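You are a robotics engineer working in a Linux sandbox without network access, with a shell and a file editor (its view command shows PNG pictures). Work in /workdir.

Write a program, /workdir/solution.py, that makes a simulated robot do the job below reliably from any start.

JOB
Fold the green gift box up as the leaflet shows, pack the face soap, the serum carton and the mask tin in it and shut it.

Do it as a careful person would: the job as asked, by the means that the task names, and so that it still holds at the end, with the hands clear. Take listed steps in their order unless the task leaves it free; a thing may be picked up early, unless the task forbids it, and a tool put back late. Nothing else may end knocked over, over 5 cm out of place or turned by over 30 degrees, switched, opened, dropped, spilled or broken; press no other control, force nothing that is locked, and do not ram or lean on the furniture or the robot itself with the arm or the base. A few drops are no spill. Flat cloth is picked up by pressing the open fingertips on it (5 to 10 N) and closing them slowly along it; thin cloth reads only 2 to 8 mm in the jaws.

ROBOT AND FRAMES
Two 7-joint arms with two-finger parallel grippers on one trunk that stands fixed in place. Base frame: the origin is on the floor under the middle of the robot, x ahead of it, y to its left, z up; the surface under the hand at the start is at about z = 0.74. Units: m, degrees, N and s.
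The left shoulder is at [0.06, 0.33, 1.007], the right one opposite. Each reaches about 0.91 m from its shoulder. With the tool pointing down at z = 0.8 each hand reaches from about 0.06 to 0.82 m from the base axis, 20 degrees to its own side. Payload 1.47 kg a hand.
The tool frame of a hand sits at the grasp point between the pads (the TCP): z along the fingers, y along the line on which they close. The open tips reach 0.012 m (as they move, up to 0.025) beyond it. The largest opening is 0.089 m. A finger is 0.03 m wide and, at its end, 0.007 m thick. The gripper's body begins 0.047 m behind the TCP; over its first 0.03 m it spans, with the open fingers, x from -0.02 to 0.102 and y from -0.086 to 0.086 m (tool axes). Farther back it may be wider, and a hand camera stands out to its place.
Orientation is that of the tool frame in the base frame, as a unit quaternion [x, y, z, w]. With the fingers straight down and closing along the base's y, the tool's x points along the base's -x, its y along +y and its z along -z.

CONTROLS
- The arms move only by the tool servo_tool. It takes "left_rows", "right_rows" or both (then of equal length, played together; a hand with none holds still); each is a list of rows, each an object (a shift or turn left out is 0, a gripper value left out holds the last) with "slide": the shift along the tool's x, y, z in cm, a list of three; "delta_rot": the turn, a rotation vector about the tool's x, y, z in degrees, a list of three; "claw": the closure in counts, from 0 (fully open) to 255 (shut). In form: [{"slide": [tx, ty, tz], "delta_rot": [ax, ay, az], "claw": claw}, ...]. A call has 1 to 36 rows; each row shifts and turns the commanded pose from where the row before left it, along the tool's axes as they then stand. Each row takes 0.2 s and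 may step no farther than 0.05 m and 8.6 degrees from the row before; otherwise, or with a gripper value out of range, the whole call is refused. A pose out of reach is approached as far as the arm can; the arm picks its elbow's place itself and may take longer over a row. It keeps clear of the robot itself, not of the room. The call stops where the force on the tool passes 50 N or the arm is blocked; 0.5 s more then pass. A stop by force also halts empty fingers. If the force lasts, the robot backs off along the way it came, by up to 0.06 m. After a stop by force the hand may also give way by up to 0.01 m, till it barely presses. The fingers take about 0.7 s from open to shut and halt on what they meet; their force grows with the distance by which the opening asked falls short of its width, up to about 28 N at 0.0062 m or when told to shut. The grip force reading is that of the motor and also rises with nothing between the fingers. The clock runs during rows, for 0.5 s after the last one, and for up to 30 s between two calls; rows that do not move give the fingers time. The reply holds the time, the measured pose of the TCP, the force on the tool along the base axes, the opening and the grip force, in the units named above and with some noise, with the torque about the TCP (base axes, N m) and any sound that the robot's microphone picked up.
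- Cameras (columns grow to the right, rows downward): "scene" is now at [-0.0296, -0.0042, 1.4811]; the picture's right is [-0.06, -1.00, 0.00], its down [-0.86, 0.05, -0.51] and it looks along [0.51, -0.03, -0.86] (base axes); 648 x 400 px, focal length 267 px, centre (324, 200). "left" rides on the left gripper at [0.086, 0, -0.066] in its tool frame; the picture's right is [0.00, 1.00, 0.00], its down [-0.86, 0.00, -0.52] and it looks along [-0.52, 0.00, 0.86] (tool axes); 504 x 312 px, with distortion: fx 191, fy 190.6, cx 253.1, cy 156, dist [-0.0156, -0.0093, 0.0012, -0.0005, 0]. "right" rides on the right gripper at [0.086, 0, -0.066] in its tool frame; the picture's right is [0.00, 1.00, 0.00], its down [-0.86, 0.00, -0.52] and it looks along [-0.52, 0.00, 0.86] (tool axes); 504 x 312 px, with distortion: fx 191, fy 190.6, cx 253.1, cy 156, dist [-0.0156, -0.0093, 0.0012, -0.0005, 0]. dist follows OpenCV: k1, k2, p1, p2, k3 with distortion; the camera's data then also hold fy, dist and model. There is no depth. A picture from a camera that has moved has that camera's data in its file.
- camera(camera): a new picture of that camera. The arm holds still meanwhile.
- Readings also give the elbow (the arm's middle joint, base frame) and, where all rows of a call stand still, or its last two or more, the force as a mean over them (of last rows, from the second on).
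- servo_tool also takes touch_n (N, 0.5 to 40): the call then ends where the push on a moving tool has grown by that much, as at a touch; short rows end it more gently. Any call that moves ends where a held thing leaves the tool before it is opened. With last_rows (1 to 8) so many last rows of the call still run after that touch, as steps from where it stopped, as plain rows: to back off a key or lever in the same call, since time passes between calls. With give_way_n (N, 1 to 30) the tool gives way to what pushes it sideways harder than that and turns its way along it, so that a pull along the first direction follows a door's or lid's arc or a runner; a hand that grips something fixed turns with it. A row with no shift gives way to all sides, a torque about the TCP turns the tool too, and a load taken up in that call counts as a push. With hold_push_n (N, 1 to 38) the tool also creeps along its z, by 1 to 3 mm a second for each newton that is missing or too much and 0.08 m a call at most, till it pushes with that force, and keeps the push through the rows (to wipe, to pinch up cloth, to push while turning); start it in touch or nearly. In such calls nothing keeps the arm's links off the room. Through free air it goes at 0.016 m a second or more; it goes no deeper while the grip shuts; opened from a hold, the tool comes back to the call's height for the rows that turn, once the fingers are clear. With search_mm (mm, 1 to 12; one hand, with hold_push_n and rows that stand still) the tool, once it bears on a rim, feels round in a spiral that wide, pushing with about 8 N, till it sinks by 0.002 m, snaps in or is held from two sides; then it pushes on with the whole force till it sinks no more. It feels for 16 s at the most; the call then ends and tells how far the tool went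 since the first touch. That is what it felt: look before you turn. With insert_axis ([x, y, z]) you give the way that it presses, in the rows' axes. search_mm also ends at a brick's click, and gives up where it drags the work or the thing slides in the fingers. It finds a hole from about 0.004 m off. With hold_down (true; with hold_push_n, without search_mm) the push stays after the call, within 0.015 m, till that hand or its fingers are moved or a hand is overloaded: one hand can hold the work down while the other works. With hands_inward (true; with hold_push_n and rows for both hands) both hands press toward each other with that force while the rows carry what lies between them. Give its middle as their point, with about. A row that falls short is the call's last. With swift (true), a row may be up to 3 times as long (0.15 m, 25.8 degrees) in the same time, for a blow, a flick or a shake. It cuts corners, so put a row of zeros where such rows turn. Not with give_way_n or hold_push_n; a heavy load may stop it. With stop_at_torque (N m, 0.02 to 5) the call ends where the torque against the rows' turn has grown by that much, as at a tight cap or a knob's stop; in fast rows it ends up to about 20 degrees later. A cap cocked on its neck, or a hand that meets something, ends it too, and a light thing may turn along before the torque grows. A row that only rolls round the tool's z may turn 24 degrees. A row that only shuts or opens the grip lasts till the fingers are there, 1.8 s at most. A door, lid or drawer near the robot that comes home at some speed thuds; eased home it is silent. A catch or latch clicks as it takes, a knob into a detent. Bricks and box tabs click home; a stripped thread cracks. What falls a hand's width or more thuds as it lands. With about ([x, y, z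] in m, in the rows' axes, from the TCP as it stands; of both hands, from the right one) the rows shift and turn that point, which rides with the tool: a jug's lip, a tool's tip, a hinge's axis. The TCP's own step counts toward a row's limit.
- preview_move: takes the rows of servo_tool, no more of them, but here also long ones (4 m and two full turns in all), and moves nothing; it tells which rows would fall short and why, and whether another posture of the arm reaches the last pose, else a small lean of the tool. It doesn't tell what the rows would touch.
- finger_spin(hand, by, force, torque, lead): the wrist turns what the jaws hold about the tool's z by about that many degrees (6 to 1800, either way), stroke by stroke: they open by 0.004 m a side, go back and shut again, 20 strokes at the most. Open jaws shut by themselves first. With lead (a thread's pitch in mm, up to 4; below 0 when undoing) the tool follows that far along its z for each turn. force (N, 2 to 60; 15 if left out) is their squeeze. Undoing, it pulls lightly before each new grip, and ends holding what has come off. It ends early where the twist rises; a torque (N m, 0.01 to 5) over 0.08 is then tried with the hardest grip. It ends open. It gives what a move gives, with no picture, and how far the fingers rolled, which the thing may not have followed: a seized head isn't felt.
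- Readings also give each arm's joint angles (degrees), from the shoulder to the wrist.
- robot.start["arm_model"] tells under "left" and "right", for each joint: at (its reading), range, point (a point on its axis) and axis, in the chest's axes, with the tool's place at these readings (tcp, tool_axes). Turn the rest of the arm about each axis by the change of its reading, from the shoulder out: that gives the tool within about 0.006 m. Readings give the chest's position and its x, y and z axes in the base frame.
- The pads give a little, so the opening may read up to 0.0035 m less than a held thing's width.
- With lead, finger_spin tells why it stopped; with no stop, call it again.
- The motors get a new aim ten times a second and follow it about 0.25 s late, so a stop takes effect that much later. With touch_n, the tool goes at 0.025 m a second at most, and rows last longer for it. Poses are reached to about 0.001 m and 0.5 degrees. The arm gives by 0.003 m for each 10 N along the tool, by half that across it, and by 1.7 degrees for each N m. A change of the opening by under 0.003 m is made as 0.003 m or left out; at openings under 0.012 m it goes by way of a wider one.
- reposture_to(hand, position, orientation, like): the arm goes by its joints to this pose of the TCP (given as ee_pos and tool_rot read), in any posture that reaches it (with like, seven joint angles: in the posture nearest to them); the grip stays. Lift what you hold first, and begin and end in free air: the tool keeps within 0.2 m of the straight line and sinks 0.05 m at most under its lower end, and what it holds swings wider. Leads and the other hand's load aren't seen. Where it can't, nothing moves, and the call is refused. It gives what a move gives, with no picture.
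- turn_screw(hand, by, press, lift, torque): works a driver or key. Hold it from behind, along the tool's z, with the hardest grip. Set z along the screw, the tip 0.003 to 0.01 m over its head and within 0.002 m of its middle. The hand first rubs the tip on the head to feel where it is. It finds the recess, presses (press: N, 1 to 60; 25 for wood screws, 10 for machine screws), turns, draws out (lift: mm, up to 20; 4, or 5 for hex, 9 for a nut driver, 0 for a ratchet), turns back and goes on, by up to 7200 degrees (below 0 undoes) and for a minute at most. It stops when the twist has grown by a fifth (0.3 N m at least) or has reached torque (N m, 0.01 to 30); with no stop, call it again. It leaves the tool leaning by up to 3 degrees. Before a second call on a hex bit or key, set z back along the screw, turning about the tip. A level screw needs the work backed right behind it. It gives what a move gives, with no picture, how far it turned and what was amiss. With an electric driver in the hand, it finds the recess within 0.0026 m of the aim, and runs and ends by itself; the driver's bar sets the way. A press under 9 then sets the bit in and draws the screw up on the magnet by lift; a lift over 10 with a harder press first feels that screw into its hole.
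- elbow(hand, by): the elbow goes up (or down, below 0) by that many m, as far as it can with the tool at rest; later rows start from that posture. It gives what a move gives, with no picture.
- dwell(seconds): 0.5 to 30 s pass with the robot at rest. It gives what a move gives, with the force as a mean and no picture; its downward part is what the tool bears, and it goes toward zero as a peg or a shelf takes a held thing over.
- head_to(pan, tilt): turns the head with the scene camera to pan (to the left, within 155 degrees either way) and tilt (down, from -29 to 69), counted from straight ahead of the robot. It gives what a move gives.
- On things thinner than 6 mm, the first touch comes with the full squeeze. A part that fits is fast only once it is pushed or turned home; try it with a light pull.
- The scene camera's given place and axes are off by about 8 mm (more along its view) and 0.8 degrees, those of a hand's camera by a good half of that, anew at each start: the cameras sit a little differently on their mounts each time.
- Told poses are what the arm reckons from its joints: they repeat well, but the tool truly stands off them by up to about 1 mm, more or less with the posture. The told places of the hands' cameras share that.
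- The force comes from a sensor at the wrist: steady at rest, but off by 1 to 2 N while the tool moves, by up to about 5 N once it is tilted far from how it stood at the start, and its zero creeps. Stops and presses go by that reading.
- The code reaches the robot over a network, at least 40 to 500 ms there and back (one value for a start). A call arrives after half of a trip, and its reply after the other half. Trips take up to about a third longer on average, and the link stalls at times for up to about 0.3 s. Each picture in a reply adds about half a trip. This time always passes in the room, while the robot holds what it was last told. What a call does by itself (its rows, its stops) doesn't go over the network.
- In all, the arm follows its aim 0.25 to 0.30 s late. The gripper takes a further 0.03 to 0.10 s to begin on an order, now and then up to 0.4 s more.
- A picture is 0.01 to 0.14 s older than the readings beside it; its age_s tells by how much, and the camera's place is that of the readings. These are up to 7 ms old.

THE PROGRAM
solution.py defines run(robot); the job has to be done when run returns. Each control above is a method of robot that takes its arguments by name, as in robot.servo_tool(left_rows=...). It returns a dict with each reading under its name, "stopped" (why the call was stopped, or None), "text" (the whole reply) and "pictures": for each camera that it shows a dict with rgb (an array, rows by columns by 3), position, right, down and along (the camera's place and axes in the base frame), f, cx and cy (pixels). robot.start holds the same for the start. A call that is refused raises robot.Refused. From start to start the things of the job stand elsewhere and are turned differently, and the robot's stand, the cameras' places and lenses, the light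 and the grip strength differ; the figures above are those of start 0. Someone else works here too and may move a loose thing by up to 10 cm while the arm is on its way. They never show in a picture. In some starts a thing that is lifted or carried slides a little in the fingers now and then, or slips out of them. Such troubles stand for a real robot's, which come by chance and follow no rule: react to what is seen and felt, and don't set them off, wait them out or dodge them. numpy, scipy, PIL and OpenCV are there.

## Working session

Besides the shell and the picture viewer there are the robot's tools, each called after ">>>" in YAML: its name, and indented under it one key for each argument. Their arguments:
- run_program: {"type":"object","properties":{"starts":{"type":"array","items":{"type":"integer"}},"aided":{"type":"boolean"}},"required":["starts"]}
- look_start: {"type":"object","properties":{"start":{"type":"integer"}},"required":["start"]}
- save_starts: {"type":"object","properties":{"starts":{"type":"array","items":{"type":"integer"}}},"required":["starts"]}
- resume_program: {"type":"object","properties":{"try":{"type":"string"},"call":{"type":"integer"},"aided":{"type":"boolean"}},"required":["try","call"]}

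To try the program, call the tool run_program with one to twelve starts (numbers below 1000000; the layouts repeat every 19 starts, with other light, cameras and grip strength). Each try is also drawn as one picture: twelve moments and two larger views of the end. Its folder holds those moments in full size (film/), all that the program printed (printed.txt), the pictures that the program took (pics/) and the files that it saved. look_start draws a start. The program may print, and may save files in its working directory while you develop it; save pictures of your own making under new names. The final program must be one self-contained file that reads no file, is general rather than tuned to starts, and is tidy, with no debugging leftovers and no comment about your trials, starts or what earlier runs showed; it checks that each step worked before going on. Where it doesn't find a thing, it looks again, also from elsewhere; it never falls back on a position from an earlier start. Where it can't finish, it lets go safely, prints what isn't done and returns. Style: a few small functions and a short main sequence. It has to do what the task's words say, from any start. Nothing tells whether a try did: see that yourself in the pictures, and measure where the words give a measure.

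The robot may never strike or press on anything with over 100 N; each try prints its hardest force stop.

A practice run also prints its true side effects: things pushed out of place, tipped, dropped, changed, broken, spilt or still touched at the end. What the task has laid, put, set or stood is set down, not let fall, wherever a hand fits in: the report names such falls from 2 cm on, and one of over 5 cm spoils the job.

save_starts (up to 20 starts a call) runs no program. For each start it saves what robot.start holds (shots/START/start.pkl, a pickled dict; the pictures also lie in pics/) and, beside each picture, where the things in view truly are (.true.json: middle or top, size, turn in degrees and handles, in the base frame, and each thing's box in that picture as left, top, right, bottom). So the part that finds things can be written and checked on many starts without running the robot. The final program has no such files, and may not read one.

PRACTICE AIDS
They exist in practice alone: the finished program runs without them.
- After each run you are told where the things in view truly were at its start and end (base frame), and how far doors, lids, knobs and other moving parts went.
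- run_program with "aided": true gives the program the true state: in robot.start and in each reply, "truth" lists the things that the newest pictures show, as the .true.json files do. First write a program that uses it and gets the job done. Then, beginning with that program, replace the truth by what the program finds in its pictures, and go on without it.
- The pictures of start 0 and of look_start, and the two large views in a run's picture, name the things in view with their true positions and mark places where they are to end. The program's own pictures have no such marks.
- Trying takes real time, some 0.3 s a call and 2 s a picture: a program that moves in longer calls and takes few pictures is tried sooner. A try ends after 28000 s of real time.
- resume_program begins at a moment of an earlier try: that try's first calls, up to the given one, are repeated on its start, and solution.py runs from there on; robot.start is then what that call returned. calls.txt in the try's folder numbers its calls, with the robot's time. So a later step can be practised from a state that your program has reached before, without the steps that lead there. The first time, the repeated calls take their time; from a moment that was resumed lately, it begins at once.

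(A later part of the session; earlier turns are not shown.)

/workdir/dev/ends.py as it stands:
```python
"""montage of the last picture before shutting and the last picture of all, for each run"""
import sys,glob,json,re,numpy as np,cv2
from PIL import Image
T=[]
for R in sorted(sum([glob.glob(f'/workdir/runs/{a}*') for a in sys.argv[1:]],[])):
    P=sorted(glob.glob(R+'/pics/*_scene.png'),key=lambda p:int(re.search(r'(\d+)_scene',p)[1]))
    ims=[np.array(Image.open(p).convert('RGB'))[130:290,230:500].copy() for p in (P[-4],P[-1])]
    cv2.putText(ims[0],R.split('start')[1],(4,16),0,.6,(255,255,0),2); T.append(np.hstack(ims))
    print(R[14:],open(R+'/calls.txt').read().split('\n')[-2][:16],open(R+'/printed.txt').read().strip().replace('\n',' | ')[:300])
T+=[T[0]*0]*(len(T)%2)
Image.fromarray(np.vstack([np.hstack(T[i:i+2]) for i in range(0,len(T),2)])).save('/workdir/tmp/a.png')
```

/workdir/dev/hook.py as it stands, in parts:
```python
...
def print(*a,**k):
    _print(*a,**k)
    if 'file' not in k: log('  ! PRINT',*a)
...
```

View /workdir/tmp/a.png

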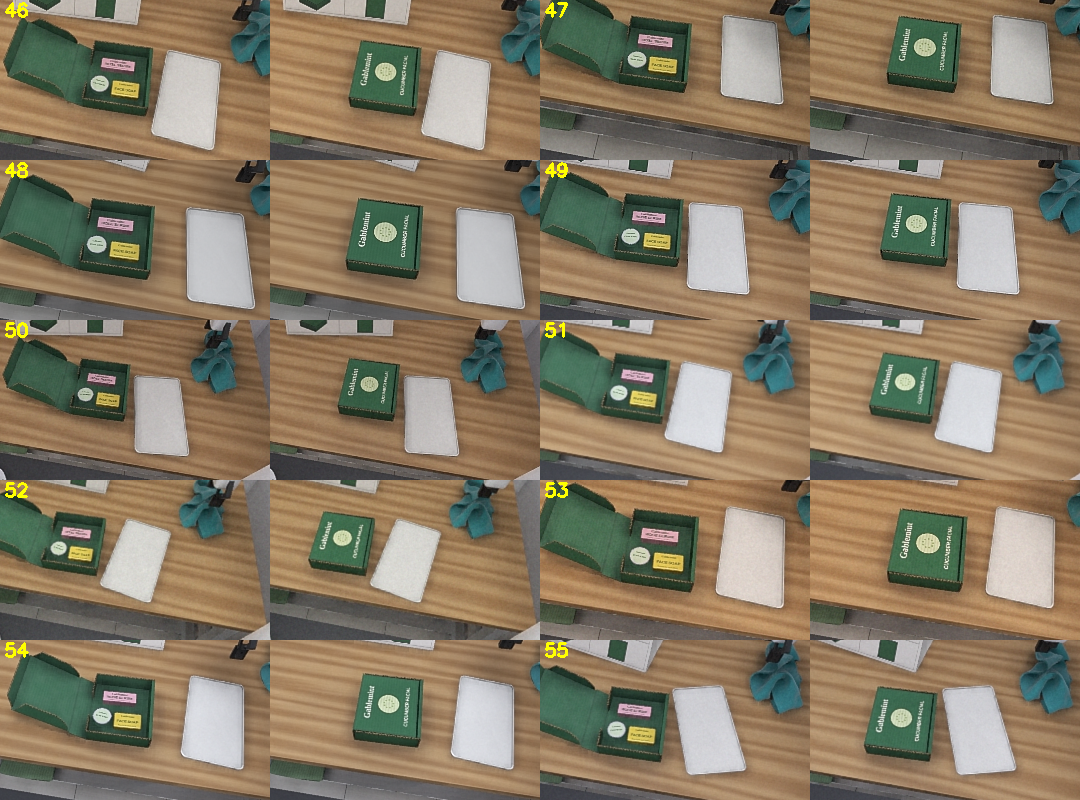

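>>> run_program:
  starts: [56,57,58,59,60,61,62,63,64]

```text
start 56: the program ran to its end; ended at 1068 s after 454 calls; force stops 0; side effects: none; picture: runs/078_start56/film.png
truly, at the start (base frame, m): green gift box middle [0.468, 0.276, 0.741], turned -14.0 degrees; face soap middle [0.371, -0.085, 0.754], turned -82.0 degrees; green gift box inside top [0.468, 0.278, 0.743], turned -14.0 degrees; serum carton middle [0.456, -0.082, 0.755], turned -93.0 degrees; mask tin middle [0.541, -0.08, 0.754], turned -88.0 degrees; white goods tray middle [0.456, -0.082, 0.745], turned -88.0 degrees; green gift box left side middle [0.349, 0.306, 0.741], turned to 0.0 degrees (shut 90.0, open 0.0); green gift box front wall middle [0.44, 0.167, 0.741], turned to -0.0 degrees (shut 90.0, open 0.0); green gift box left front ear middle [0.322, 0.197, 0.741], turned to -0.0 degrees (shut 90.0, open 0.0); green gift box wall top middle [0.433, 0.139, 0.741], turned to -0.0 degrees (shut 90.0, open 0.0); green gift box inner wall middle [0.427, 0.112, 0.741], turned to -0.0 degrees (shut 90.0, open 0.0); green gift box back wall middle [0.495, 0.385, 0.741], turned to -0.0 degrees (shut 90.0, open 0.0); green gift box left back ear middle [0.376, 0.414, 0.741], turned to 0.0 degrees (shut 90.0, open 0.0); green gift box right side middle [0.586, 0.247, 0.741], turned to 0.0 degrees (shut 90.0, open 0.0); green gift box right front ear middle [0.559, 0.138, 0.741], turned to -0.0 degrees (shut 90.0, open 0.0); towel middle [0.672, -0.288, 0.761], its own corners [[0.583, -0.257, 0.743], [0.706, -0.332, 0.743], [0.816, -0.308, 0.743], [0.59, -0.22, 0.743]], 26% lying open
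truly, at the end (base frame, m): towel middle [0.672, -0.288, 0.761], its own corners [[0.583, -0.257, 0.743], [0.706, -0.332, 0.743], [0.816, -0.308, 0.743], [0.59, -0.22, 0.743]], 26% lying open; white goods tray middle [0.456, -0.082, 0.745], turned -88.0 degrees; green gift box wall top middle [0.425, 0.026, 0.793], turned to 90.3 degrees (shut 90.0, open 0.0); green gift box lid flap middle [0.424, 0.035, 0.768], turned to 86.0 degrees (shut 90.0, open 0.0); green gift box back wall middle [0.421, 0.198, 0.767], turned to 87.6 degrees (shut 90.0, open 0.0); green gift box right side middle [0.52, 0.112, 0.767], turned to 89.8 degrees (shut 90.0, open 0.0); green gift box right lid wing middle [0.513, 0.116, 0.771], turned to 96.7 degrees (shut 90.0, open 0.0); green gift box lid middle [0.423, 0.117, 0.791], turned to 93.5 degrees (shut 90.0, open 0.0); gift box leaflet middle [0.771, 0.311, 0.873], turned -98.0 degrees; green gift box left lid wing middle [0.333, 0.112, 0.771], turned to 96.9 degrees (shut 90.0, open 0.0); green gift box left side middle [0.326, 0.108, 0.767], turned to 89.8 degrees (shut 90.0, open 0.0)
truly, parts that move: green gift box left side turns from 90 (shut) to 0 (open) degrees: 0 at the start, 0 to 159.3 on the way, 89.8 at the end; green gift box front wall turns from 90 (shut) to 0 (open) degrees: -0 at the start, -0 to 90.7 on the way, 89.4 at the end; green gift box left front ear turns from 90 (shut) to 0 (open) degrees: -0 at the start, -67.4 to 155.5 on the way, 89.6 at the end; green gift box wall top turns from 90 (shut) to 0 (open) degrees: -0 at the start, -0 to 95 on the way, 90.3 at the end; green gift box inner wall turns from 90 (shut) to 0 (open) degrees: -0 at the start, -0 to 130.1 on the way, 88 at the end; green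 gift box back wall turns from 90 (shut) to 0 (open) degrees: -0 at the start, -1.7 to 90.5 on the way, 87.6 at the end; green gift box left back ear turns from 90 (shut) to 0 (open) degrees: 0 at the start, -73.2 to 158.2 on the way, 89.5 at the end; green gift box right side turns from 90 (shut) to 0 (open) degrees: 0 at the start, 0 to 159.3 on the way, 89.8 at the end

start 57: the program ran to its end; ended at 995 s after 453 calls; force stops 0; side effects: none; picture: runs/078_start57/film.png
truly, at the start (base frame, m): green gift box middle [0.404, 0.169, 0.741], turned 0.0 degrees; face soap middle [0.313, -0.203, 0.754], turned -78.0 degrees; green gift box inside top [0.404, 0.17, 0.743], turned 0.0 degrees; serum carton middle [0.398, -0.194, 0.755], turned -89.0 degrees; mask tin middle [0.482, -0.184, 0.754], turned -84.0 degrees; towel middle [0.622, -0.438, 0.761], its own corners [[0.533, -0.407, 0.743], [0.656, -0.482, 0.743], [0.766, -0.458, 0.743], [0.54, -0.37, 0.743]], 26% lying open; green gift box front wall middle [0.403, 0.056, 0.741], turned to -0.0 degrees (shut 90.0, open 0.0); green gift box right side middle [0.527, 0.168, 0.741], turned to 0.0 degrees (shut 90.0, open 0.0); green gift box right front ear middle [0.525, 0.055, 0.741], turned to -0.0 degrees (shut 90.0, open 0.0); green gift box wall top middle [0.403, 0.028, 0.741], turned to -0.0 degrees (shut 90.0, open 0.0); green gift box inner wall middle [0.403, -0.001, 0.741], turned to -0.0 degrees (shut 90.0, open 0.0); white goods tray middle [0.398, -0.194, 0.745], turned -84.0 degrees; green gift box back wall middle [0.405, 0.281, 0.741], turned to -0.0 degrees (shut 90.0, open 0.0); green gift box left side middle [0.282, 0.17, 0.741], turned to 0.0 degrees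 (shut 90.0, open 0.0); green gift box right back ear middle [0.527, 0.28, 0.741], turned to 0.0 degrees (shut 90.0, open 0.0); green gift box left front ear middle [0.281, 0.057, 0.741], turned to -0.0 degrees (shut 90.0, open 0.0)
truly, at the end (base frame, m): white goods tray middle [0.398, -0.194, 0.745], turned -84.0 degrees; green gift box wall top middle [0.406, -0.061, 0.792], turned to 91.8 degrees (shut 90.0, open 0.0); green gift box front wall middle [0.406, -0.064, 0.767], turned to 89.4 degrees (shut 90.0, open 0.0); green gift box inner wall middle [0.406, -0.057, 0.767], turned to 87.4 degrees (shut 90.0, open 0.0); green gift box lid flap middle [0.406, -0.053, 0.768], turned to 86.2 degrees (shut 90.0, open 0.0); towel middle [0.622, -0.438, 0.761], its own corners [[0.533, -0.407, 0.743], [0.656, -0.482, 0.743], [0.766, -0.458, 0.743], [0.54, -0.37, 0.743]], 26% lying open; green gift box right side middle [0.502, 0.023, 0.767], turned to 89.6 degrees (shut 90.0, open 0.0); green gift box right lid wing middle [0.495, 0.028, 0.771], turned to 96.1 degrees (shut 90.0, open 0.0); green gift box lid middle [0.405, 0.029, 0.791], turned to 93.5 degrees (shut 90.0, open 0.0); green gift box left lid wing middle [0.315, 0.025, 0.771], turned to 96.7 degrees (shut 90.0, open 0.0); green gift box left side middle [0.308, 0.021, 0.767], turned to 89.6 degrees (shut 90.0, open 0.0); gift box leaflet middle [0.73, 0.128, 0.873], turned -95.0 degrees
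truly, parts that move: green gift box front wall turns from 90 (shut) to 0 (open) degrees: -0 at the start, -0 to 90 on the way, 89.4 at the end; green gift box right side turns from 90 (shut) to 0 (open) degrees: 0 at the start, 0 to 159.4 on the way, 89.6 at the end; green gift box right front ear turns from 90 (shut) to 0 (open) degrees: -0 at the start, -73.6 to 159.6 on the way, 89.6 at the end; green gift box wall top turns from 90 (shut) to 0 (open) degrees: -0 at the start, -0 to 95 on the way, 91.8 at the end; green gift box inner wall turns from 90 (shut) to 0 (open) degrees: -0 at the start, -0 to 109.2 on the way, 87.4 at the end; green gift box back wall turns from 90 (shut) to 0 (open) degrees: -0 at the start, -2 to 90.5 on the way, 87.6 at the end; green gift box left side turns from 90 (shut) to 0 (open) degrees: 0 at the start, 0 to 158.9 on the way, 89.6 at the end; green gift box right back ear turns from 90 (shut) to 0 (open) degrees: 0 at the start, -71.1 to 160.1 on the way, 89.5 at the end

start 58: the program ran to its end; ended at 1138 s after 457 calls; force stops 0; side effects: none; picture: runs/078_start58/film.png
truly, at the start (base frame, m): green gift box middle [0.462, 0.258, 0.741], turned 13.0 degrees; face soap middle [0.372, -0.1, 0.754], turned -101.0 degrees; green gift box inside top [0.462, 0.259, 0.743], turned 13.0 degrees; serum carton middle [0.453, -0.126, 0.755], turned -112.0 degrees; mask tin middle [0.534, -0.151, 0.754], turned -107.0 degrees; white goods tray middle [0.453, -0.126, 0.745], turned -107.0 degrees; green gift box left side middle [0.343, 0.23, 0.741], turned to 0.0 degrees (shut 90.0, open 0.0); green gift box front wall middle [0.488, 0.148, 0.741], turned to -0.0 degrees (shut 90.0, open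 0.0); green gift box left front ear middle [0.369, 0.12, 0.741], turned to -0.0 degrees (shut 90.0, open 0.0); green gift box wall top middle [0.494, 0.12, 0.741], turned to -0.0 degrees (shut 90.0, open 0.0); green gift box inner wall middle [0.501, 0.093, 0.741], turned to -0.0 degrees (shut 90.0, open 0.0); green gift box back wall middle [0.436, 0.367, 0.741], turned to -0.0 degrees (shut 90.0, open 0.0); green gift box left back ear middle [0.318, 0.339, 0.741], turned to 0.0 degrees (shut 90.0, open 0.0); green gift box right side middle [0.581, 0.286, 0.741], turned to 0.0 degrees (shut 90.0, open 0.0); green gift box right front ear middle [0.607, 0.176, 0.741], turned to -0.0 degrees (shut 90.0, open 0.0); green gift box right back ear middle [0.555, 0.394, 0.741], turned to 0.0 degrees (shut 90.0, open 0.0)
truly, at the end (base frame, m): white goods tray middle [0.453, -0.126, 0.745], turned -107.0 degrees; towel middle [0.672, -0.338, 0.761], its own corners [[0.583, -0.307, 0.743], [0.706, -0.382, 0.743], [0.816, -0.358, 0.743], [0.59, -0.27, 0.743]], 26% lying open; green gift box wall top middle [0.425, 0.015, 0.792], turned to 91.8 degrees (shut 90.0, open 0.0); green gift box inner wall middle [0.425, 0.019, 0.767], turned to 87.4 degrees (shut 90.0, open 0.0); green gift box lid flap middle [0.424, 0.023, 0.767], turned to 85.7 degrees (shut 90.0, open 0.0); green gift box back wall middle [0.42, 0.186, 0.767], turned to 87.7 degrees (shut 90.0, open 0.0); green gift box right side middle [0.519, 0.101, 0.767], turned to 89.6 degrees (shut 90.0, open 0.0); green gift box right lid wing middle [0.512, 0.105, 0.77], turned to 96.9 degrees (shut 90.0, open 0.0); green gift box lid middle [0.422, 0.106, 0.79], turned to 94.0 degrees (shut 90.0, open 0.0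); green gift box left lid wing middle [0.333, 0.1, 0.77], turned to 97.2 degrees (shut 90.0, open 0.0); green gift box left side middle [0.326, 0.096, 0.767], turned to 89.6 degrees (shut 90.0, open 0.0)
truly, parts that move: green gift box left side turns from 90 (shut) to 0 (open) degrees: 0 at the start, 0 to 159.5 on the way, 89.6 at the end; green gift box front wall turns from 90 (shut) to 0 (open) degrees: -0 at the start, -0 to 90.4 on the way, 89.4 at the end; green gift box left front ear turns from 90 (shut) to 0 (open) degrees: -0 at the start, -67.8 to 158 on the way, 89.6 at the end; green gift box wall top turns from 90 (shut) to 0 (open) degrees: -0 at the start, -0 to 94.5 on the way, 91.8 at the end; green gift box inner wall turns from 90 (shut) to 0 (open) degrees: -0 at the start, -0 to 109.7 on the way, 87.4 at the end; green gift box back wall turns from 90 (shut) to 0 (open) degrees: -0 at the start, -1.5 to 90.5 on the way, 87.7 at the end; green gift box left back ear turns from 90 (shut) to 0 (open) degrees: 0 at the start, -73.9 to 160.3 on the way, 89.5 at the end; green gift box right side turns from 90 (shut) to 0 (open) degrees: 0 at the start, 0 to 159.2 on the way, 89.6 at the end

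start 59: the program ran to its end; ended at 1019 s after 456 calls; force stops 0; side effects: none; picture: runs/078_start59/film.png
truly, at the start (base frame, m): green gift box middle [0.565, 0.212, 0.741], turned 6.0 degrees; face soap middle [0.457, -0.143, 0.754], turned -96.0 degrees; green gift box inside top [0.565, 0.214, 0.743], turned 6.0 degrees; serum carton middle [0.54, -0.16, 0.755], turned -107.0 degrees; mask tin middle [0.623, -0.178, 0.754], turned -102.0 degrees; white goods tray middle [0.54, -0.16, 0.745], turned -102.0 degrees; green gift box left side middle [0.444, 0.199, 0.741], turned to 0.0 degrees (shut 90.0, open 0.0); green gift box left back ear middle [0.431, 0.31, 0.741], turned to 0.0 degrees (shut 90.0, open 0.0); green gift box left front ear middle [0.457, 0.087, 0.741], turned to -0.0 degrees (shut 90.0, open 0.0); green gift box back wall middle [0.553, 0.324, 0.741], turned to -0.0 degrees (shut 90.0, open 0.0); green gift box front wall middle [0.578, 0.101, 0.741], turned to -0.0 degrees (shut 90.0, open 0.0); green gift box left lid wing middle [0.429, 0.421, 0.741], turned to 0.0 degrees (shut 90.0, open 0.0); green gift box wall top middle [0.581, 0.072, 0.741], turned to -0.0 degrees (shut 90.0, open 0.0); green gift box inner wall middle [0.584, 0.044, 0.741], turned to -0.0 degrees (shut 90.0, open 0.0); green gift box lid middle [0.541, 0.43, 0.741], turned to 0.0 degrees (shut 90.0, open 0.0); green gift box right side middle [0.687, 0.226, 0.741], turned to 0.0 degrees (shut 90.0, open 0.0)
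truly, at the end (base frame, m): white goods tray middle [0.54, -0.16, 0.745], turned -102.0 degrees; green gift box wall top middle [0.514, -0.027, 0.793], turned to 89.0 degrees (shut 90.0, open 0.0); green gift box inner wall middle [0.514, -0.023, 0.768], turned to 90.2 degrees (shut 90.0, open 0.0); green gift box lid flap middle [0.513, -0.018, 0.767], turned to 86.0 degrees (shut 90.0, open 0.0); green gift box lid middle [0.511, 0.064, 0.791], turned to 93.7 degrees (shut 90.0, open 0.0); towel middle [0.772, -0.388, 0.761], its own corners [[0.683, -0.356, 0.743], [0.806, -0.431, 0.743], [0.916, -0.408, 0.743], [0.69, -0.32, 0.743]], 26% lying open; green gift box right lid wing middle [0.601, 0.064, 0.771], turned to 95.3 degrees (shut 90.0, open 0.0); green gift box right side middle [0.607, 0.06, 0.767], turned to 89.5 degrees (shut 90.0, open 0.0); green gift box left lid wing middle [0.421, 0.058, 0.771], turned to 95.6 degrees (shut 90.0, open 0.0); green gift box left side middle [0.414, 0.053, 0.767], turned to 89.5 degrees (shut 90.0, open 0.0); green gift box back wall middle [0.508, 0.144, 0.767], turned to 87.6 degrees (shut 90.0, open 0.0)
truly, parts that move: green gift box left side turns from 90 (shut) to 0 (open) degrees: 0 at the start, 0 to 159.8 on the way, 89.5 at the end; green gift box left back ear turns from 90 (shut) to 0 (open) degrees: 0 at the start, -74.6 to 157.6 on the way, 89.4 at the end; green gift box left front ear turns from 90 (shut) to 0 (open) degrees: -0 at the start, -69.5 to 157.4 on the way, 89.6 at the end; green gift box back wall turns from 90 (shut) to 0 (open) degrees: -0 at the start, -1.6 to 90.5 on the way, 87.6 at the end; green gift box front wall turns from 90 (shut) to 0 (open) degrees: -0 at the start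, -0 to 90.6 on the way, 89.4 at the end; green gift box left lid wing turns from 90 (shut) to 0 (open) degrees: 0 at the start, 0 to 160.4 on the way, 95.6 at the end; green gift box wall top turns from 90 (shut) to 0 (open) degrees: -0 at the start, -0 to 92.8 on the way, 89 at the end; green gift box inner wall turns from 90 (shut) to 0 (open) degrees: -0 at the start, -0 to 126.8 on the way, 90.2 at the end

start 60: the program ran to its end; ended at 975 s after 451 calls; force stops 0; side effects: none; picture: runs/078_start60/film.png
truly, at the start (base frame, m): green gift box middle [0.439, 0.148, 0.741], turned -9.0 degrees; face soap middle [0.374, -0.224, 0.754], turned -72.0 degrees; green gift box inside top [0.439, 0.15, 0.743], turned -9.0 degrees; serum carton middle [0.457, -0.206, 0.755], turned -83.0 degrees; mask tin middle [0.54, -0.189, 0.754], turned -78.0 degrees; white goods tray middle [0.457, -0.206, 0.745], turned -78.0 degrees; green gift box front wall middle [0.422, 0.037, 0.741], turned to -0.0 degrees (shut 90.0, open 0.0); green gift box right side middle [0.56, 0.13, 0.741], turned to 0.0 degrees (shut 90.0, open 0.0); green gift box wall top middle [0.418, 0.009, 0.741], turned to -0.0 degrees (shut 90.0, open 0.0); green gift box left side middle [0.318, 0.167, 0.741], turned to 0.0 degrees (shut 90.0, open 0.0); green gift box back wall middle [0.456, 0.259, 0.741], turned to -0.0 degrees (shut 90.0, open 0.0); green gift box right front ear middle [0.543, 0.018, 0.741], turned to -0.0 degrees (shut 90.0, open 0.0); green gift box inner wall middle [0.413, -0.019, 0.741], turned to -0.0 degrees (shut 90.0, open 0.0); green gift box left front ear middle [0.301, 0.056, 0.741], turned to -0.0 degrees (shut 90.0, open 0.0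); green gift box right back ear middle [0.577, 0.24, 0.741], turned to 0.0 degrees (shut 90.0, open 0.0); green gift box left back ear middle [0.335, 0.277, 0.741], turned to 0.0 degrees (shut 90.0, open 0.0)
truly, at the end (base frame, m): green gift box middle [0.423, 0.024, 0.741], turned 1.0 degrees; white goods tray middle [0.457, -0.206, 0.745], turned -78.0 degrees; green gift box wall top middle [0.424, -0.059, 0.792], turned to 91.8 degrees (shut 90.0, open 0.0); green gift box front wall middle [0.424, -0.063, 0.767], turned to 89.4 degrees (shut 90.0, open 0.0); green gift box inner wall middle [0.424, -0.056, 0.767], turned to 87.4 degrees (shut 90.0, open 0.0); green gift box lid flap middle [0.424, -0.051, 0.767], turned to 85.8 degrees (shut 90.0, open 0.0); towel middle [0.672, -0.438, 0.761], its own corners [[0.583, -0.406, 0.743], [0.706, -0.481, 0.743], [0.817, -0.458, 0.743], [0.59, -0.37, 0.743]], 26% lying open; green gift box right side middle [0.519, 0.026, 0.767], turned to 89.8 degrees (shut 90.0, open 0.0); green gift box right lid wing middle [0.512, 0.03, 0.77], turned to 97.4 degrees (shut 90.0, open 0.0); green gift box lid middle [0.423, 0.031, 0.79], turned to 93.9 degrees (shut 90.0, open 0.0); green gift box left lid wing middle [0.333, 0.027, 0.77], turned to 95.7 degrees (shut 90.0, open 0.0); green gift box left side middle [0.326, 0.023, 0.767], turned to 89.8 degrees (shut 90.0, open 0.0); green gift box back wall middle [0.421, 0.112, 0.767], turned to 87.6 degrees (shut 90.0, open 0.0)
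truly, parts that move: green gift box front wall turns from 90 (shut) to 0 (open) degrees: -0 at the start, -0 to 90.5 on the way, 89.4 at the end; green gift box right side turns from 90 (shut) to 0 (open) degrees: 0 at the start, 0 to 159.1 on the way, 89.8 at the end; green gift box wall top turns from 90 (shut) to 0 (open) degrees: -0 at the start, -0.1 to 96.5 on the way, 91.8 at the end; green gift box left side turns from 90 (shut) to 0 (open) degrees: 0 at the start, 0 to 159.6 on the way, 89.8 at the end; green gift box back wall turns from 90 (shut) to 0 (open) degrees: -0 at the start, -2.4 to 90.5 on the way, 87.6 at the end; green gift box right front ear turns from 90 (shut) to 0 (open) degrees: -0 at the start, -72.4 to 158.3 on the way, 89.6 at the end; green gift box inner wall turns from 90 (shut) to 0 (open) degrees: -0 at the start, -0 to 109.3 on the way, 87.4 at the end; green gift box left front ear turns from 90 (shut) to 0 (open) degrees: -0 at the start, -67.2 to 156.5 on the way, 89.6 at the end

start 61: the program ran to its end; ended at 1071 s after 486 calls; force stops 0; side effects: none; picture: runs/078_start61/film.png
truly, at the start (base frame, m): green gift box middle [0.493, 0.227, 0.741], turned 19.0 degrees; face soap middle [0.426, -0.127, 0.754], turned -74.0 degrees; green gift box inside top [0.492, 0.228, 0.743], turned 19.0 degrees; serum carton middle [0.51, -0.112, 0.755], turned -85.0 degrees; mask tin middle [0.593, -0.096, 0.754], turned -80.0 degrees; white goods tray middle [0.51, -0.112, 0.745], turned -80.0 degrees; green gift box left front ear middle [0.415, 0.08, 0.741], turned to -0.0 degrees (shut 90.0, open 0.0); green gift box inner wall middle [0.549, 0.067, 0.741], turned to -0.0 degrees (shut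 90.0, open 0.0); green gift box wall top middle [0.539, 0.094, 0.741], turned to -0.0 degrees (shut 90.0, open 0.0); green gift box front wall middle [0.53, 0.121, 0.741], turned to -0.0 degrees (shut 90.0, open 0.0); green gift box left side middle [0.377, 0.187, 0.741], turned to 0.0 degrees (shut 90.0, open 0.0); green gift box left back ear middle [0.341, 0.292, 0.741], turned to 0.0 degrees (shut 90.0, open 0.0); green gift box back wall middle [0.456, 0.333, 0.741], turned to -0.0 degrees (shut 90.0, open 0.0); green gift box right side middle [0.608, 0.267, 0.741], turned to 0.0 degrees (shut 90.0, open 0.0); green gift box right front ear middle [0.645, 0.161, 0.741], turned to -0.0 degrees (shut 90.0, open 0.0); green gift box left lid wing middle [0.314, 0.4, 0.741], turned to 0.0 degrees (shut 90.0, open 0.0)
truly, at the end (base frame, m): white goods tray middle [0.51, -0.115, 0.745], turned -81.0 degrees; green gift box wall top middle [0.472, -0.016, 0.792], turned to 91.4 degrees (shut 90.0, open 0.0); towel middle [0.722, -0.338, 0.761], its own corners [[0.633, -0.306, 0.743], [0.756, -0.381, 0.743], [0.866, -0.358, 0.743], [0.64, -0.27, 0.743]], 26% lying open; green gift box inner wall middle [0.472, -0.013, 0.767], turned to 87.8 degrees (shut 90.0, open 0.0); green gift box lid flap middle [0.472, -0.008, 0.767], turned to 86.0 degrees (shut 90.0, open 0.0); green gift box lid middle [0.469, 0.074, 0.79], turned to 93.8 degrees (shut 90.0, open 0.0); green gift box right side middle [0.566, 0.071, 0.767], turned to 89.6 degrees (shut 90.0, open 0.0); green gift box right lid wing middle [0.559, 0.075, 0.771], turned to 96.1 degrees (shut 90.0, open 0.0); green gift box left lid wing middle [0.379, 0.068, 0.771], turned to 96.1 degrees (shut 90.0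, open 0.0); green gift box left side middle [0.372, 0.064, 0.767], turned to 89.6 degrees (shut 90.0, open 0.0)
truly, parts that move: green gift box left front ear turns from 90 (shut) to 0 (open) degrees: -0 at the start, -64 to 153.8 on the way, 89.6 at the end; green gift box inner wall turns from 90 (shut) to 0 (open) degrees: -0 at the start, -0 to 110.7 on the way, 87.8 at the end; green gift box wall top turns from 90 (shut) to 0 (open) degrees: -0 at the start, -0 to 95 on the way, 91.4 at the end; green gift box front wall turns from 90 (shut) to 0 (open) degrees: -0 at the start, -0 to 90 on the way, 89.4 at the end; green gift box left side turns from 90 (shut) to 0 (open) degrees: 0 at the start, 0 to 158.6 on the way, 89.6 at the end; green gift box left back ear turns from 90 (shut) to 0 (open) degrees: 0 at the start, -70.9 to 159.3 on the way, 89.4 at the end; green gift box back wall turns from 90 (shut) to 0 (open) degrees: -0 at the start, -1.2 to 90.5 on the way, 87.6 at the end; green gift box right side turns from 90 (shut) to 0 (open) degrees: 0 at the start, 0 to 159.5 on the way, 89.6 at the end
folding the back wall: the fingers missed the tuck

start 62: the program ran to its end; ended at 1041 s after 456 calls; force stops 0; side effects: none; picture: runs/078_start62/film.png
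truly, at the start (base frame, m): green gift box middle [0.388, 0.259, 0.741], turned 0.0 degrees; face soap middle [0.286, -0.104, 0.754], turned -95.0 degrees; green gift box inside top [0.388, 0.261, 0.743], turned 0.0 degrees; serum carton middle [0.37, -0.121, 0.755], turned -106.0 degrees; mask tin middle [0.453, -0.138, 0.754], turned -101.0 degrees; white goods tray middle [0.37, -0.121, 0.745], turned -101.0 degrees; green gift box back wall middle [0.387, 0.372, 0.741], turned to -0.0 degrees (shut 90.0, open 0.0); green gift box left side middle [0.266, 0.259, 0.741], turned to 0.0 degrees (shut 90.0, open 0.0); green gift box front wall middle [0.389, 0.147, 0.741], turned to -0.0 degrees (shut 90.0, open 0.0); green gift box right side middle [0.51, 0.26, 0.741], turned to 0.0 degrees (shut 90.0, open 0.0); green gift box wall top middle [0.389, 0.118, 0.741], turned to -0.0 degrees (shut 90.0, open 0.0); green gift box left back ear middle [0.265, 0.37, 0.741], turned to 0.0 degrees (shut 90.0, open 0.0); green gift box left front ear middle [0.267, 0.146, 0.741], turned to -0.0 degrees (shut 90.0, open 0.0); green gift box right back ear middle [0.509, 0.372, 0.741], turned to 0.0 degrees (shut 90.0, open 0.0); green gift box inner wall middle [0.389, 0.09, 0.741], turned to -0.0 degrees (shut 90.0, open 0.0); green gift box right front ear middle [0.511, 0.148, 0.741], turned to -0.0 degrees (shut 90.0, open 0.0)
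truly, at the end (base frame, m): towel middle [0.622, -0.338, 0.761], its own corners [[0.533, -0.306, 0.743], [0.656, -0.381, 0.743], [0.766, -0.358, 0.743], [0.54, -0.27, 0.743]], 26% lying open; white goods tray middle [0.37, -0.121, 0.745], turned -101.0 degrees; green gift box wall top middle [0.425, 0.0, 0.793], turned to 90.3 degrees (shut 90.0, open 0.0); green gift box inner wall middle [0.425, 0.003, 0.767], turned to 88.9 degrees (shut 90.0, open 0.0); green gift box lid flap middle [0.425, 0.008, 0.767], turned to 85.9 degrees (shut 90.0, open 0.0); green gift box right side middle [0.518, 0.087, 0.767], turned to 89.6 degrees (shut 90.0, open 0.0); green gift box right lid wing middle [0.511, 0.091, 0.771], turned to 97.0 degrees (shut 90.0, open 0.0); green gift box back wall middle [0.418, 0.171, 0.767], turned to 87.6 degrees (shut 90.0, open 0.0); green gift box lid middle [0.421, 0.09, 0.79], turned to 93.8 degrees (shut 90.0, open 0.0); green gift box left lid wing middle [0.332, 0.083, 0.771], turned to 96.1 degrees (shut 90.0, open 0.0); green gift box left side middle [0.325, 0.079, 0.767], turned to 89.6 degrees (shut 90.0, open 0.0); gift box leaflet middle [0.755, 0.264, 0.873], turned -96.0 degrees
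truly, parts that move: green gift box back wall turns from 90 (shut) to 0 (open) degrees: -0 at the start, -1.7 to 90.5 on the way, 87.6 at the end; green gift box left side turns from 90 (shut) to 0 (open) degrees: 0 at the start, 0 to 159.6 on the way, 89.6 at the end; green gift box front wall turns from 90 (shut) to 0 (open) degrees: -0 at the start, -0 to 90.6 on the way, 89.4 at the end; green gift box right side turns from 90 (shut) to 0 (open) degrees: 0 at the start, 0 to 159.3 on the way, 89.6 at the end; green gift box wall top turns from 90 (shut) to 0 (open) degrees: -0 at the start, -0 to 94.6 on the way, 90.3 at the end; green gift box left back ear turns from 90 (shut) to 0 (open) degrees: 0 at the start, -74.1 to 159.8 on the way, 89.5 at the end; green gift box left front ear turns from 90 (shut) to 0 (open) degrees: -0 at the start, -67.8 to 159.7 on the way, 89.6 at the end; green gift box right back ear turns from 90 (shut) to 0 (open) degrees: 0 at the start, -69.7 to 157.9 on the way, 89.5 at the end

start 63: the program ran to its end; ended at 963 s after 457 calls; force stops 0; side effects: none; picture: runs/078_start63/film.png
truly, at the start (base frame, m): green gift box middle [0.401, 0.088, 0.741], turned 8.0 degrees; face soap middle [0.3, -0.256, 0.754], turned -91.0 degrees; green gift box inside top [0.401, 0.09, 0.743], turned 8.0 degrees; serum carton middle [0.385, -0.266, 0.755], turned -102.0 degrees; mask tin middle [0.469, -0.276, 0.754], turned -97.0 degrees; green gift box right side middle [0.522, 0.105, 0.741], turned to 0.0 degrees (shut 90.0, open 0.0); green gift box back wall middle [0.386, 0.199, 0.741], turned to -0.0 degrees (shut 90.0, open 0.0); green gift box right back ear middle [0.507, 0.216, 0.741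], turned to 0.0 degrees (shut 90.0, open 0.0); green gift box front wall middle [0.417, -0.023, 0.741], turned to -0.0 degrees (shut 90.0, open 0.0); green gift box right front ear middle [0.537, -0.007, 0.741], turned to -0.0 degrees (shut 90.0, open 0.0); green gift box wall top middle [0.42, -0.052, 0.741], turned to -0.0 degrees (shut 90.0, open 0.0); green gift box left side middle [0.28, 0.072, 0.741], turned to 0.0 degrees (shut 90.0, open 0.0); white goods tray middle [0.385, -0.266, 0.745], turned -97.0 degrees; green gift box inner wall middle [0.424, -0.08, 0.741], turned to -0.0 degrees (shut 90.0, open 0.0); green gift box left back ear middle [0.265, 0.182, 0.741], turned to 0.0 degrees (shut 90.0, open 0.0); gift box leaflet middle [0.751, 0.085, 0.873], turned -79.0 degrees
truly, at the end (base frame, m): white goods tray middle [0.385, -0.266, 0.745], turned -97.0 degrees; green gift box wall top middle [0.412, -0.059, 0.792], turned to 91.5 degrees (shut 90.0, open 0.0); green gift box front wall middle [0.412, -0.062, 0.767], turned to 89.4 degrees (shut 90.0, open 0.0); green gift box inner wall middle [0.412, -0.055, 0.767], turned to 87.7 degrees (shut 90.0, open 0.0); green gift box lid flap middle [0.411, -0.051, 0.769], turned to 86.6 degrees (shut 90.0, open 0.0); green gift box right side middle [0.507, 0.026, 0.767], turned to 89.8 degrees (shut 90.0, open 0.0); green gift box right lid wing middle [0.5, 0.03, 0.772], turned to 96.7 degrees (shut 90.0, open 0.0); green gift box lid middle [0.41, 0.032, 0.791], turned to 93.1 degrees (shut 90.0, open 0.0); towel middle [0.622, -0.488, 0.761], its own corners [[0.533, -0.456, 0.743], [0.656, -0.531, 0.743], [0.767, -0.508, 0.743], [0.54, -0.42, 0.743]], 26% lying open; green gift box left lid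 wing middle [0.321, 0.027, 0.772], turned to 97.4 degrees (shut 90.0, open 0.0); green gift box left side middle [0.313, 0.023, 0.767], turned to 89.8 degrees (shut 90.0, open 0.0); gift box leaflet middle [0.751, 0.085, 0.873], turned -79.0 degrees; green gift box back wall middle [0.408, 0.112, 0.767], turned to 87.6 degrees (shut 90.0, open 0.0)
truly, parts that move: green gift box right side turns from 90 (shut) to 0 (open) degrees: 0 at the start, 0 to 159.2 on the way, 89.8 at the end; green gift box back wall turns from 90 (shut) to 0 (open) degrees: -0 at the start, -1.9 to 90.5 on the way, 87.6 at the end; green gift box right back ear turns from 90 (shut) to 0 (open) degrees: 0 at the start, -69.3 to 159.1 on the way, 89.5 at the end; green gift box front wall turns from 90 (shut) to 0 (open) degrees: -0 at the start, -0 to 90.4 on the way, 89.4 at the end; green gift box right front ear turns from 90 (shut) to 0 (open) degrees: -0 at the start, -72.7 to 161.2 on the way, 89.6 at the end; green gift box wall top turns from 90 (shut) to 0 (open) degrees: -0 at the start, -0 to 97.3 on the way, 91.5 at the end; green gift box left side turns from 90 (shut) to 0 (open) degrees: 0 at the start, 0 to 159.7 on the way, 89.8 at the end; green gift box inner wall turns from 90 (shut) to 0 (open) degrees: -0 at the start, -0 to 109.1 on the way, 87.7 at the end

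start 64: the program ran to its end; ended at 1039 s after 480 calls; force stops 1, the hardest at 50 N; side effects: none; picture: runs/078_start64/film.png
truly, at the start (base frame, m): green gift box middle [0.513, 0.113, 0.741], turned 0.0 degrees; face soap middle [0.398, -0.279, 0.754], turned -91.0 degrees; green gift box inside top [0.513, 0.114, 0.743], turned 0.0 degrees; serum carton middle [0.482, -0.29, 0.755], turned -102.0 degrees; mask tin middle [0.566, -0.301, 0.754], turned -97.0 degrees; white goods tray middle [0.482, -0.29, 0.745], turned -97.0 degrees; green gift box left side middle [0.39, 0.112, 0.741], turned to 0.0 degrees (shut 90.0, open 0.0); green gift box front wall middle [0.513, 0.0, 0.741], turned to -0.0 degrees (shut 90.0, open 0.0); green gift box left front ear middle [0.391, 0.0, 0.741], turned to -0.0 degrees (shut 90.0, open 0.0); green gift box wall top middle [0.513, -0.029, 0.741], turned to -0.0 degrees (shut 90.0, open 0.0); green gift box inner wall middle [0.513, -0.057, 0.741], turned to -0.0 degrees (shut 90.0, open 0.0); towel middle [0.722, -0.488, 0.761], its own corners [[0.633, -0.457, 0.743], [0.756, -0.532, 0.743], [0.866, -0.508, 0.743], [0.64, -0.42, 0.743]], 26% lying open; green gift box back wall middle [0.513, 0.225, 0.741], turned to -0.0 degrees (shut 90.0, open 0.0); green gift box left back ear middle [0.391, 0.224, 0.741], turned to 0.0 degrees (shut 90.0, open 0.0); green gift box right side middle [0.635, 0.113, 0.741], turned to 0.0 degrees (shut 90.0, open 0.0); green gift box right front ear middle [0.635, 0.0, 0.741], turned to -0.0 degrees (shut 90.0, open 0.0)
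truly, at the end (base frame, m): white goods tray middle [0.482, -0.29, 0.745], turned -97.0 degrees; green gift box wall top middle [0.473, -0.058, 0.793], turned to 89.0 degrees (shut 90.0, open 0.0); green gift box front wall middle [0.473, -0.062, 0.767], turned to 89.4 degrees (shut 90.0, open 0.0); green gift box inner wall middle [0.473, -0.054, 0.768], turned to 90.2 degrees (shut 90.0, open 0.0); green gift box lid flap middle [0.472, -0.05, 0.767], turned to 85.9 degrees (shut 90.0, open 0.0); green gift box lid middle [0.469, 0.032, 0.79], turned to 93.9 degrees (shut 90.0, open 0.0); green gift box right side middle [0.566, 0.029, 0.767], turned to 89.5 degrees (shut 90.0, open 0.0); green gift box right lid wing middle [0.559, 0.033, 0.77], turned to 95.6 degrees (shut 90.0, open 0.0); green gift box left lid wing middle [0.38, 0.026, 0.771], turned to 97.2 degrees (shut 90.0, open 0.0); green gift box left side middle [0.373, 0.021, 0.767], turned to 89.5 degrees (shut 90.0, open 0.0); towel middle [0.722, -0.488, 0.761], its own corners [[0.633, -0.457, 0.743], [0.756, -0.532, 0.743], [0.866, -0.508, 0.743], [0.64, -0.42, 0.743]], 26% lying open
truly, parts that move: green gift box left side turns from 90 (shut) to 0 (open) degrees: 0 at the start, 0 to 159.8 on the way, 89.5 at the end; green gift box front wall turns from 90 (shut) to 0 (open) degrees: -0 at the start, -0 to 90.6 on the way, 89.4 at the end; green gift box left front ear turns from 90 (shut) to 0 (open) degrees: -0 at the start, -68.5 to 157.1 on the way, 89.6 at the end; green gift box wall top turns from 90 (shut) to 0 (open) degrees: -0 at the start, -0 to 92.7 on the way, 89 at the end; green gift box inner wall turns from 90 (shut) to 0 (open) degrees: -0 at the start, -0 to 128.3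 on the way, 90.2 at the end; green gift box back wall turns from 90 (shut) to 0 (open) degrees: -0 at the start, -1.6 to 90.5 on the way, 87.7 at the end; green gift box left back ear turns from 90 (shut) to 0 (open) degrees: 0 at the start, -74.6 to 157.5 on the way, 89.5 at the end; green gift box right side turns from 90 (shut) to 0 (open) degrees: 0 at the start, 0 to 158.8 on the way, 89.5 at the end
folding the near side: stopped in row 5 (left hand): the force on the tool passed its limit at 50 N (the readings are from after the stop); the commanded pose is now the measured one
```

```bash
cd /workdir; python3 dev/ends.py 078 | cut -c1-110; cmp solution.py dev/okD_main.py && cmp solution.py runs/078_start64/solution.py && echo "solution.py is the version tried"; grep -nE 'open\(|truth|pickle|TT\(|start [0-9]|run [0-9]' solution.py; python3 - <<'E'
import ast,re
src=open('/workdir/solution.py').read(); t=ast.parse(src)
names=[n.name for n in ast.walk(t) if isinstance(n,(ast.FunctionDef,ast.ClassDef))]+[x.id for n in t.body if isinstance(n,ast.Assign) for x in ast.walk(n.targets[0]) if isinstance(x,ast.Name)]
print('unused:',[n for n in names if len(re.findall(r'\b'+n+r'\b',src))<2], 'lines',src.count('\n'))
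E
```

```text
078_start56 454 1068.0 s cam 
078_start57 453 995.2 s came 
078_start58 457 1138.0 s cam 
078_start59 456 1019.2 s cam 
078_start60 451 974.7 s came 
078_start61 486 1071.2 s cam folding the back wall: the fingers missed the tuck
078_start62 456 1040.7 s cam 
078_start63 457 962.7 s came 
078_start64 480 1039.0 s cam folding the near side: stopped in row 5 (left hand): the force on the tool passed
solution.py is the version tried
unused: [] lines 1036
```

View /workdir/tmp/a.png

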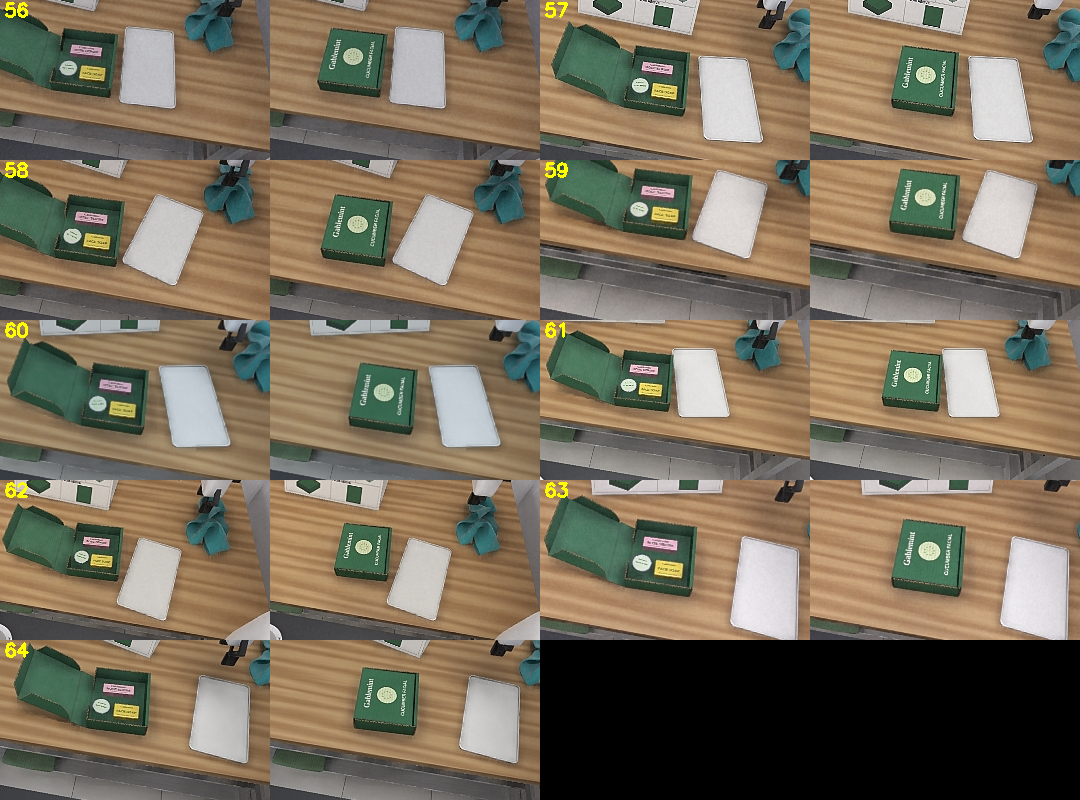

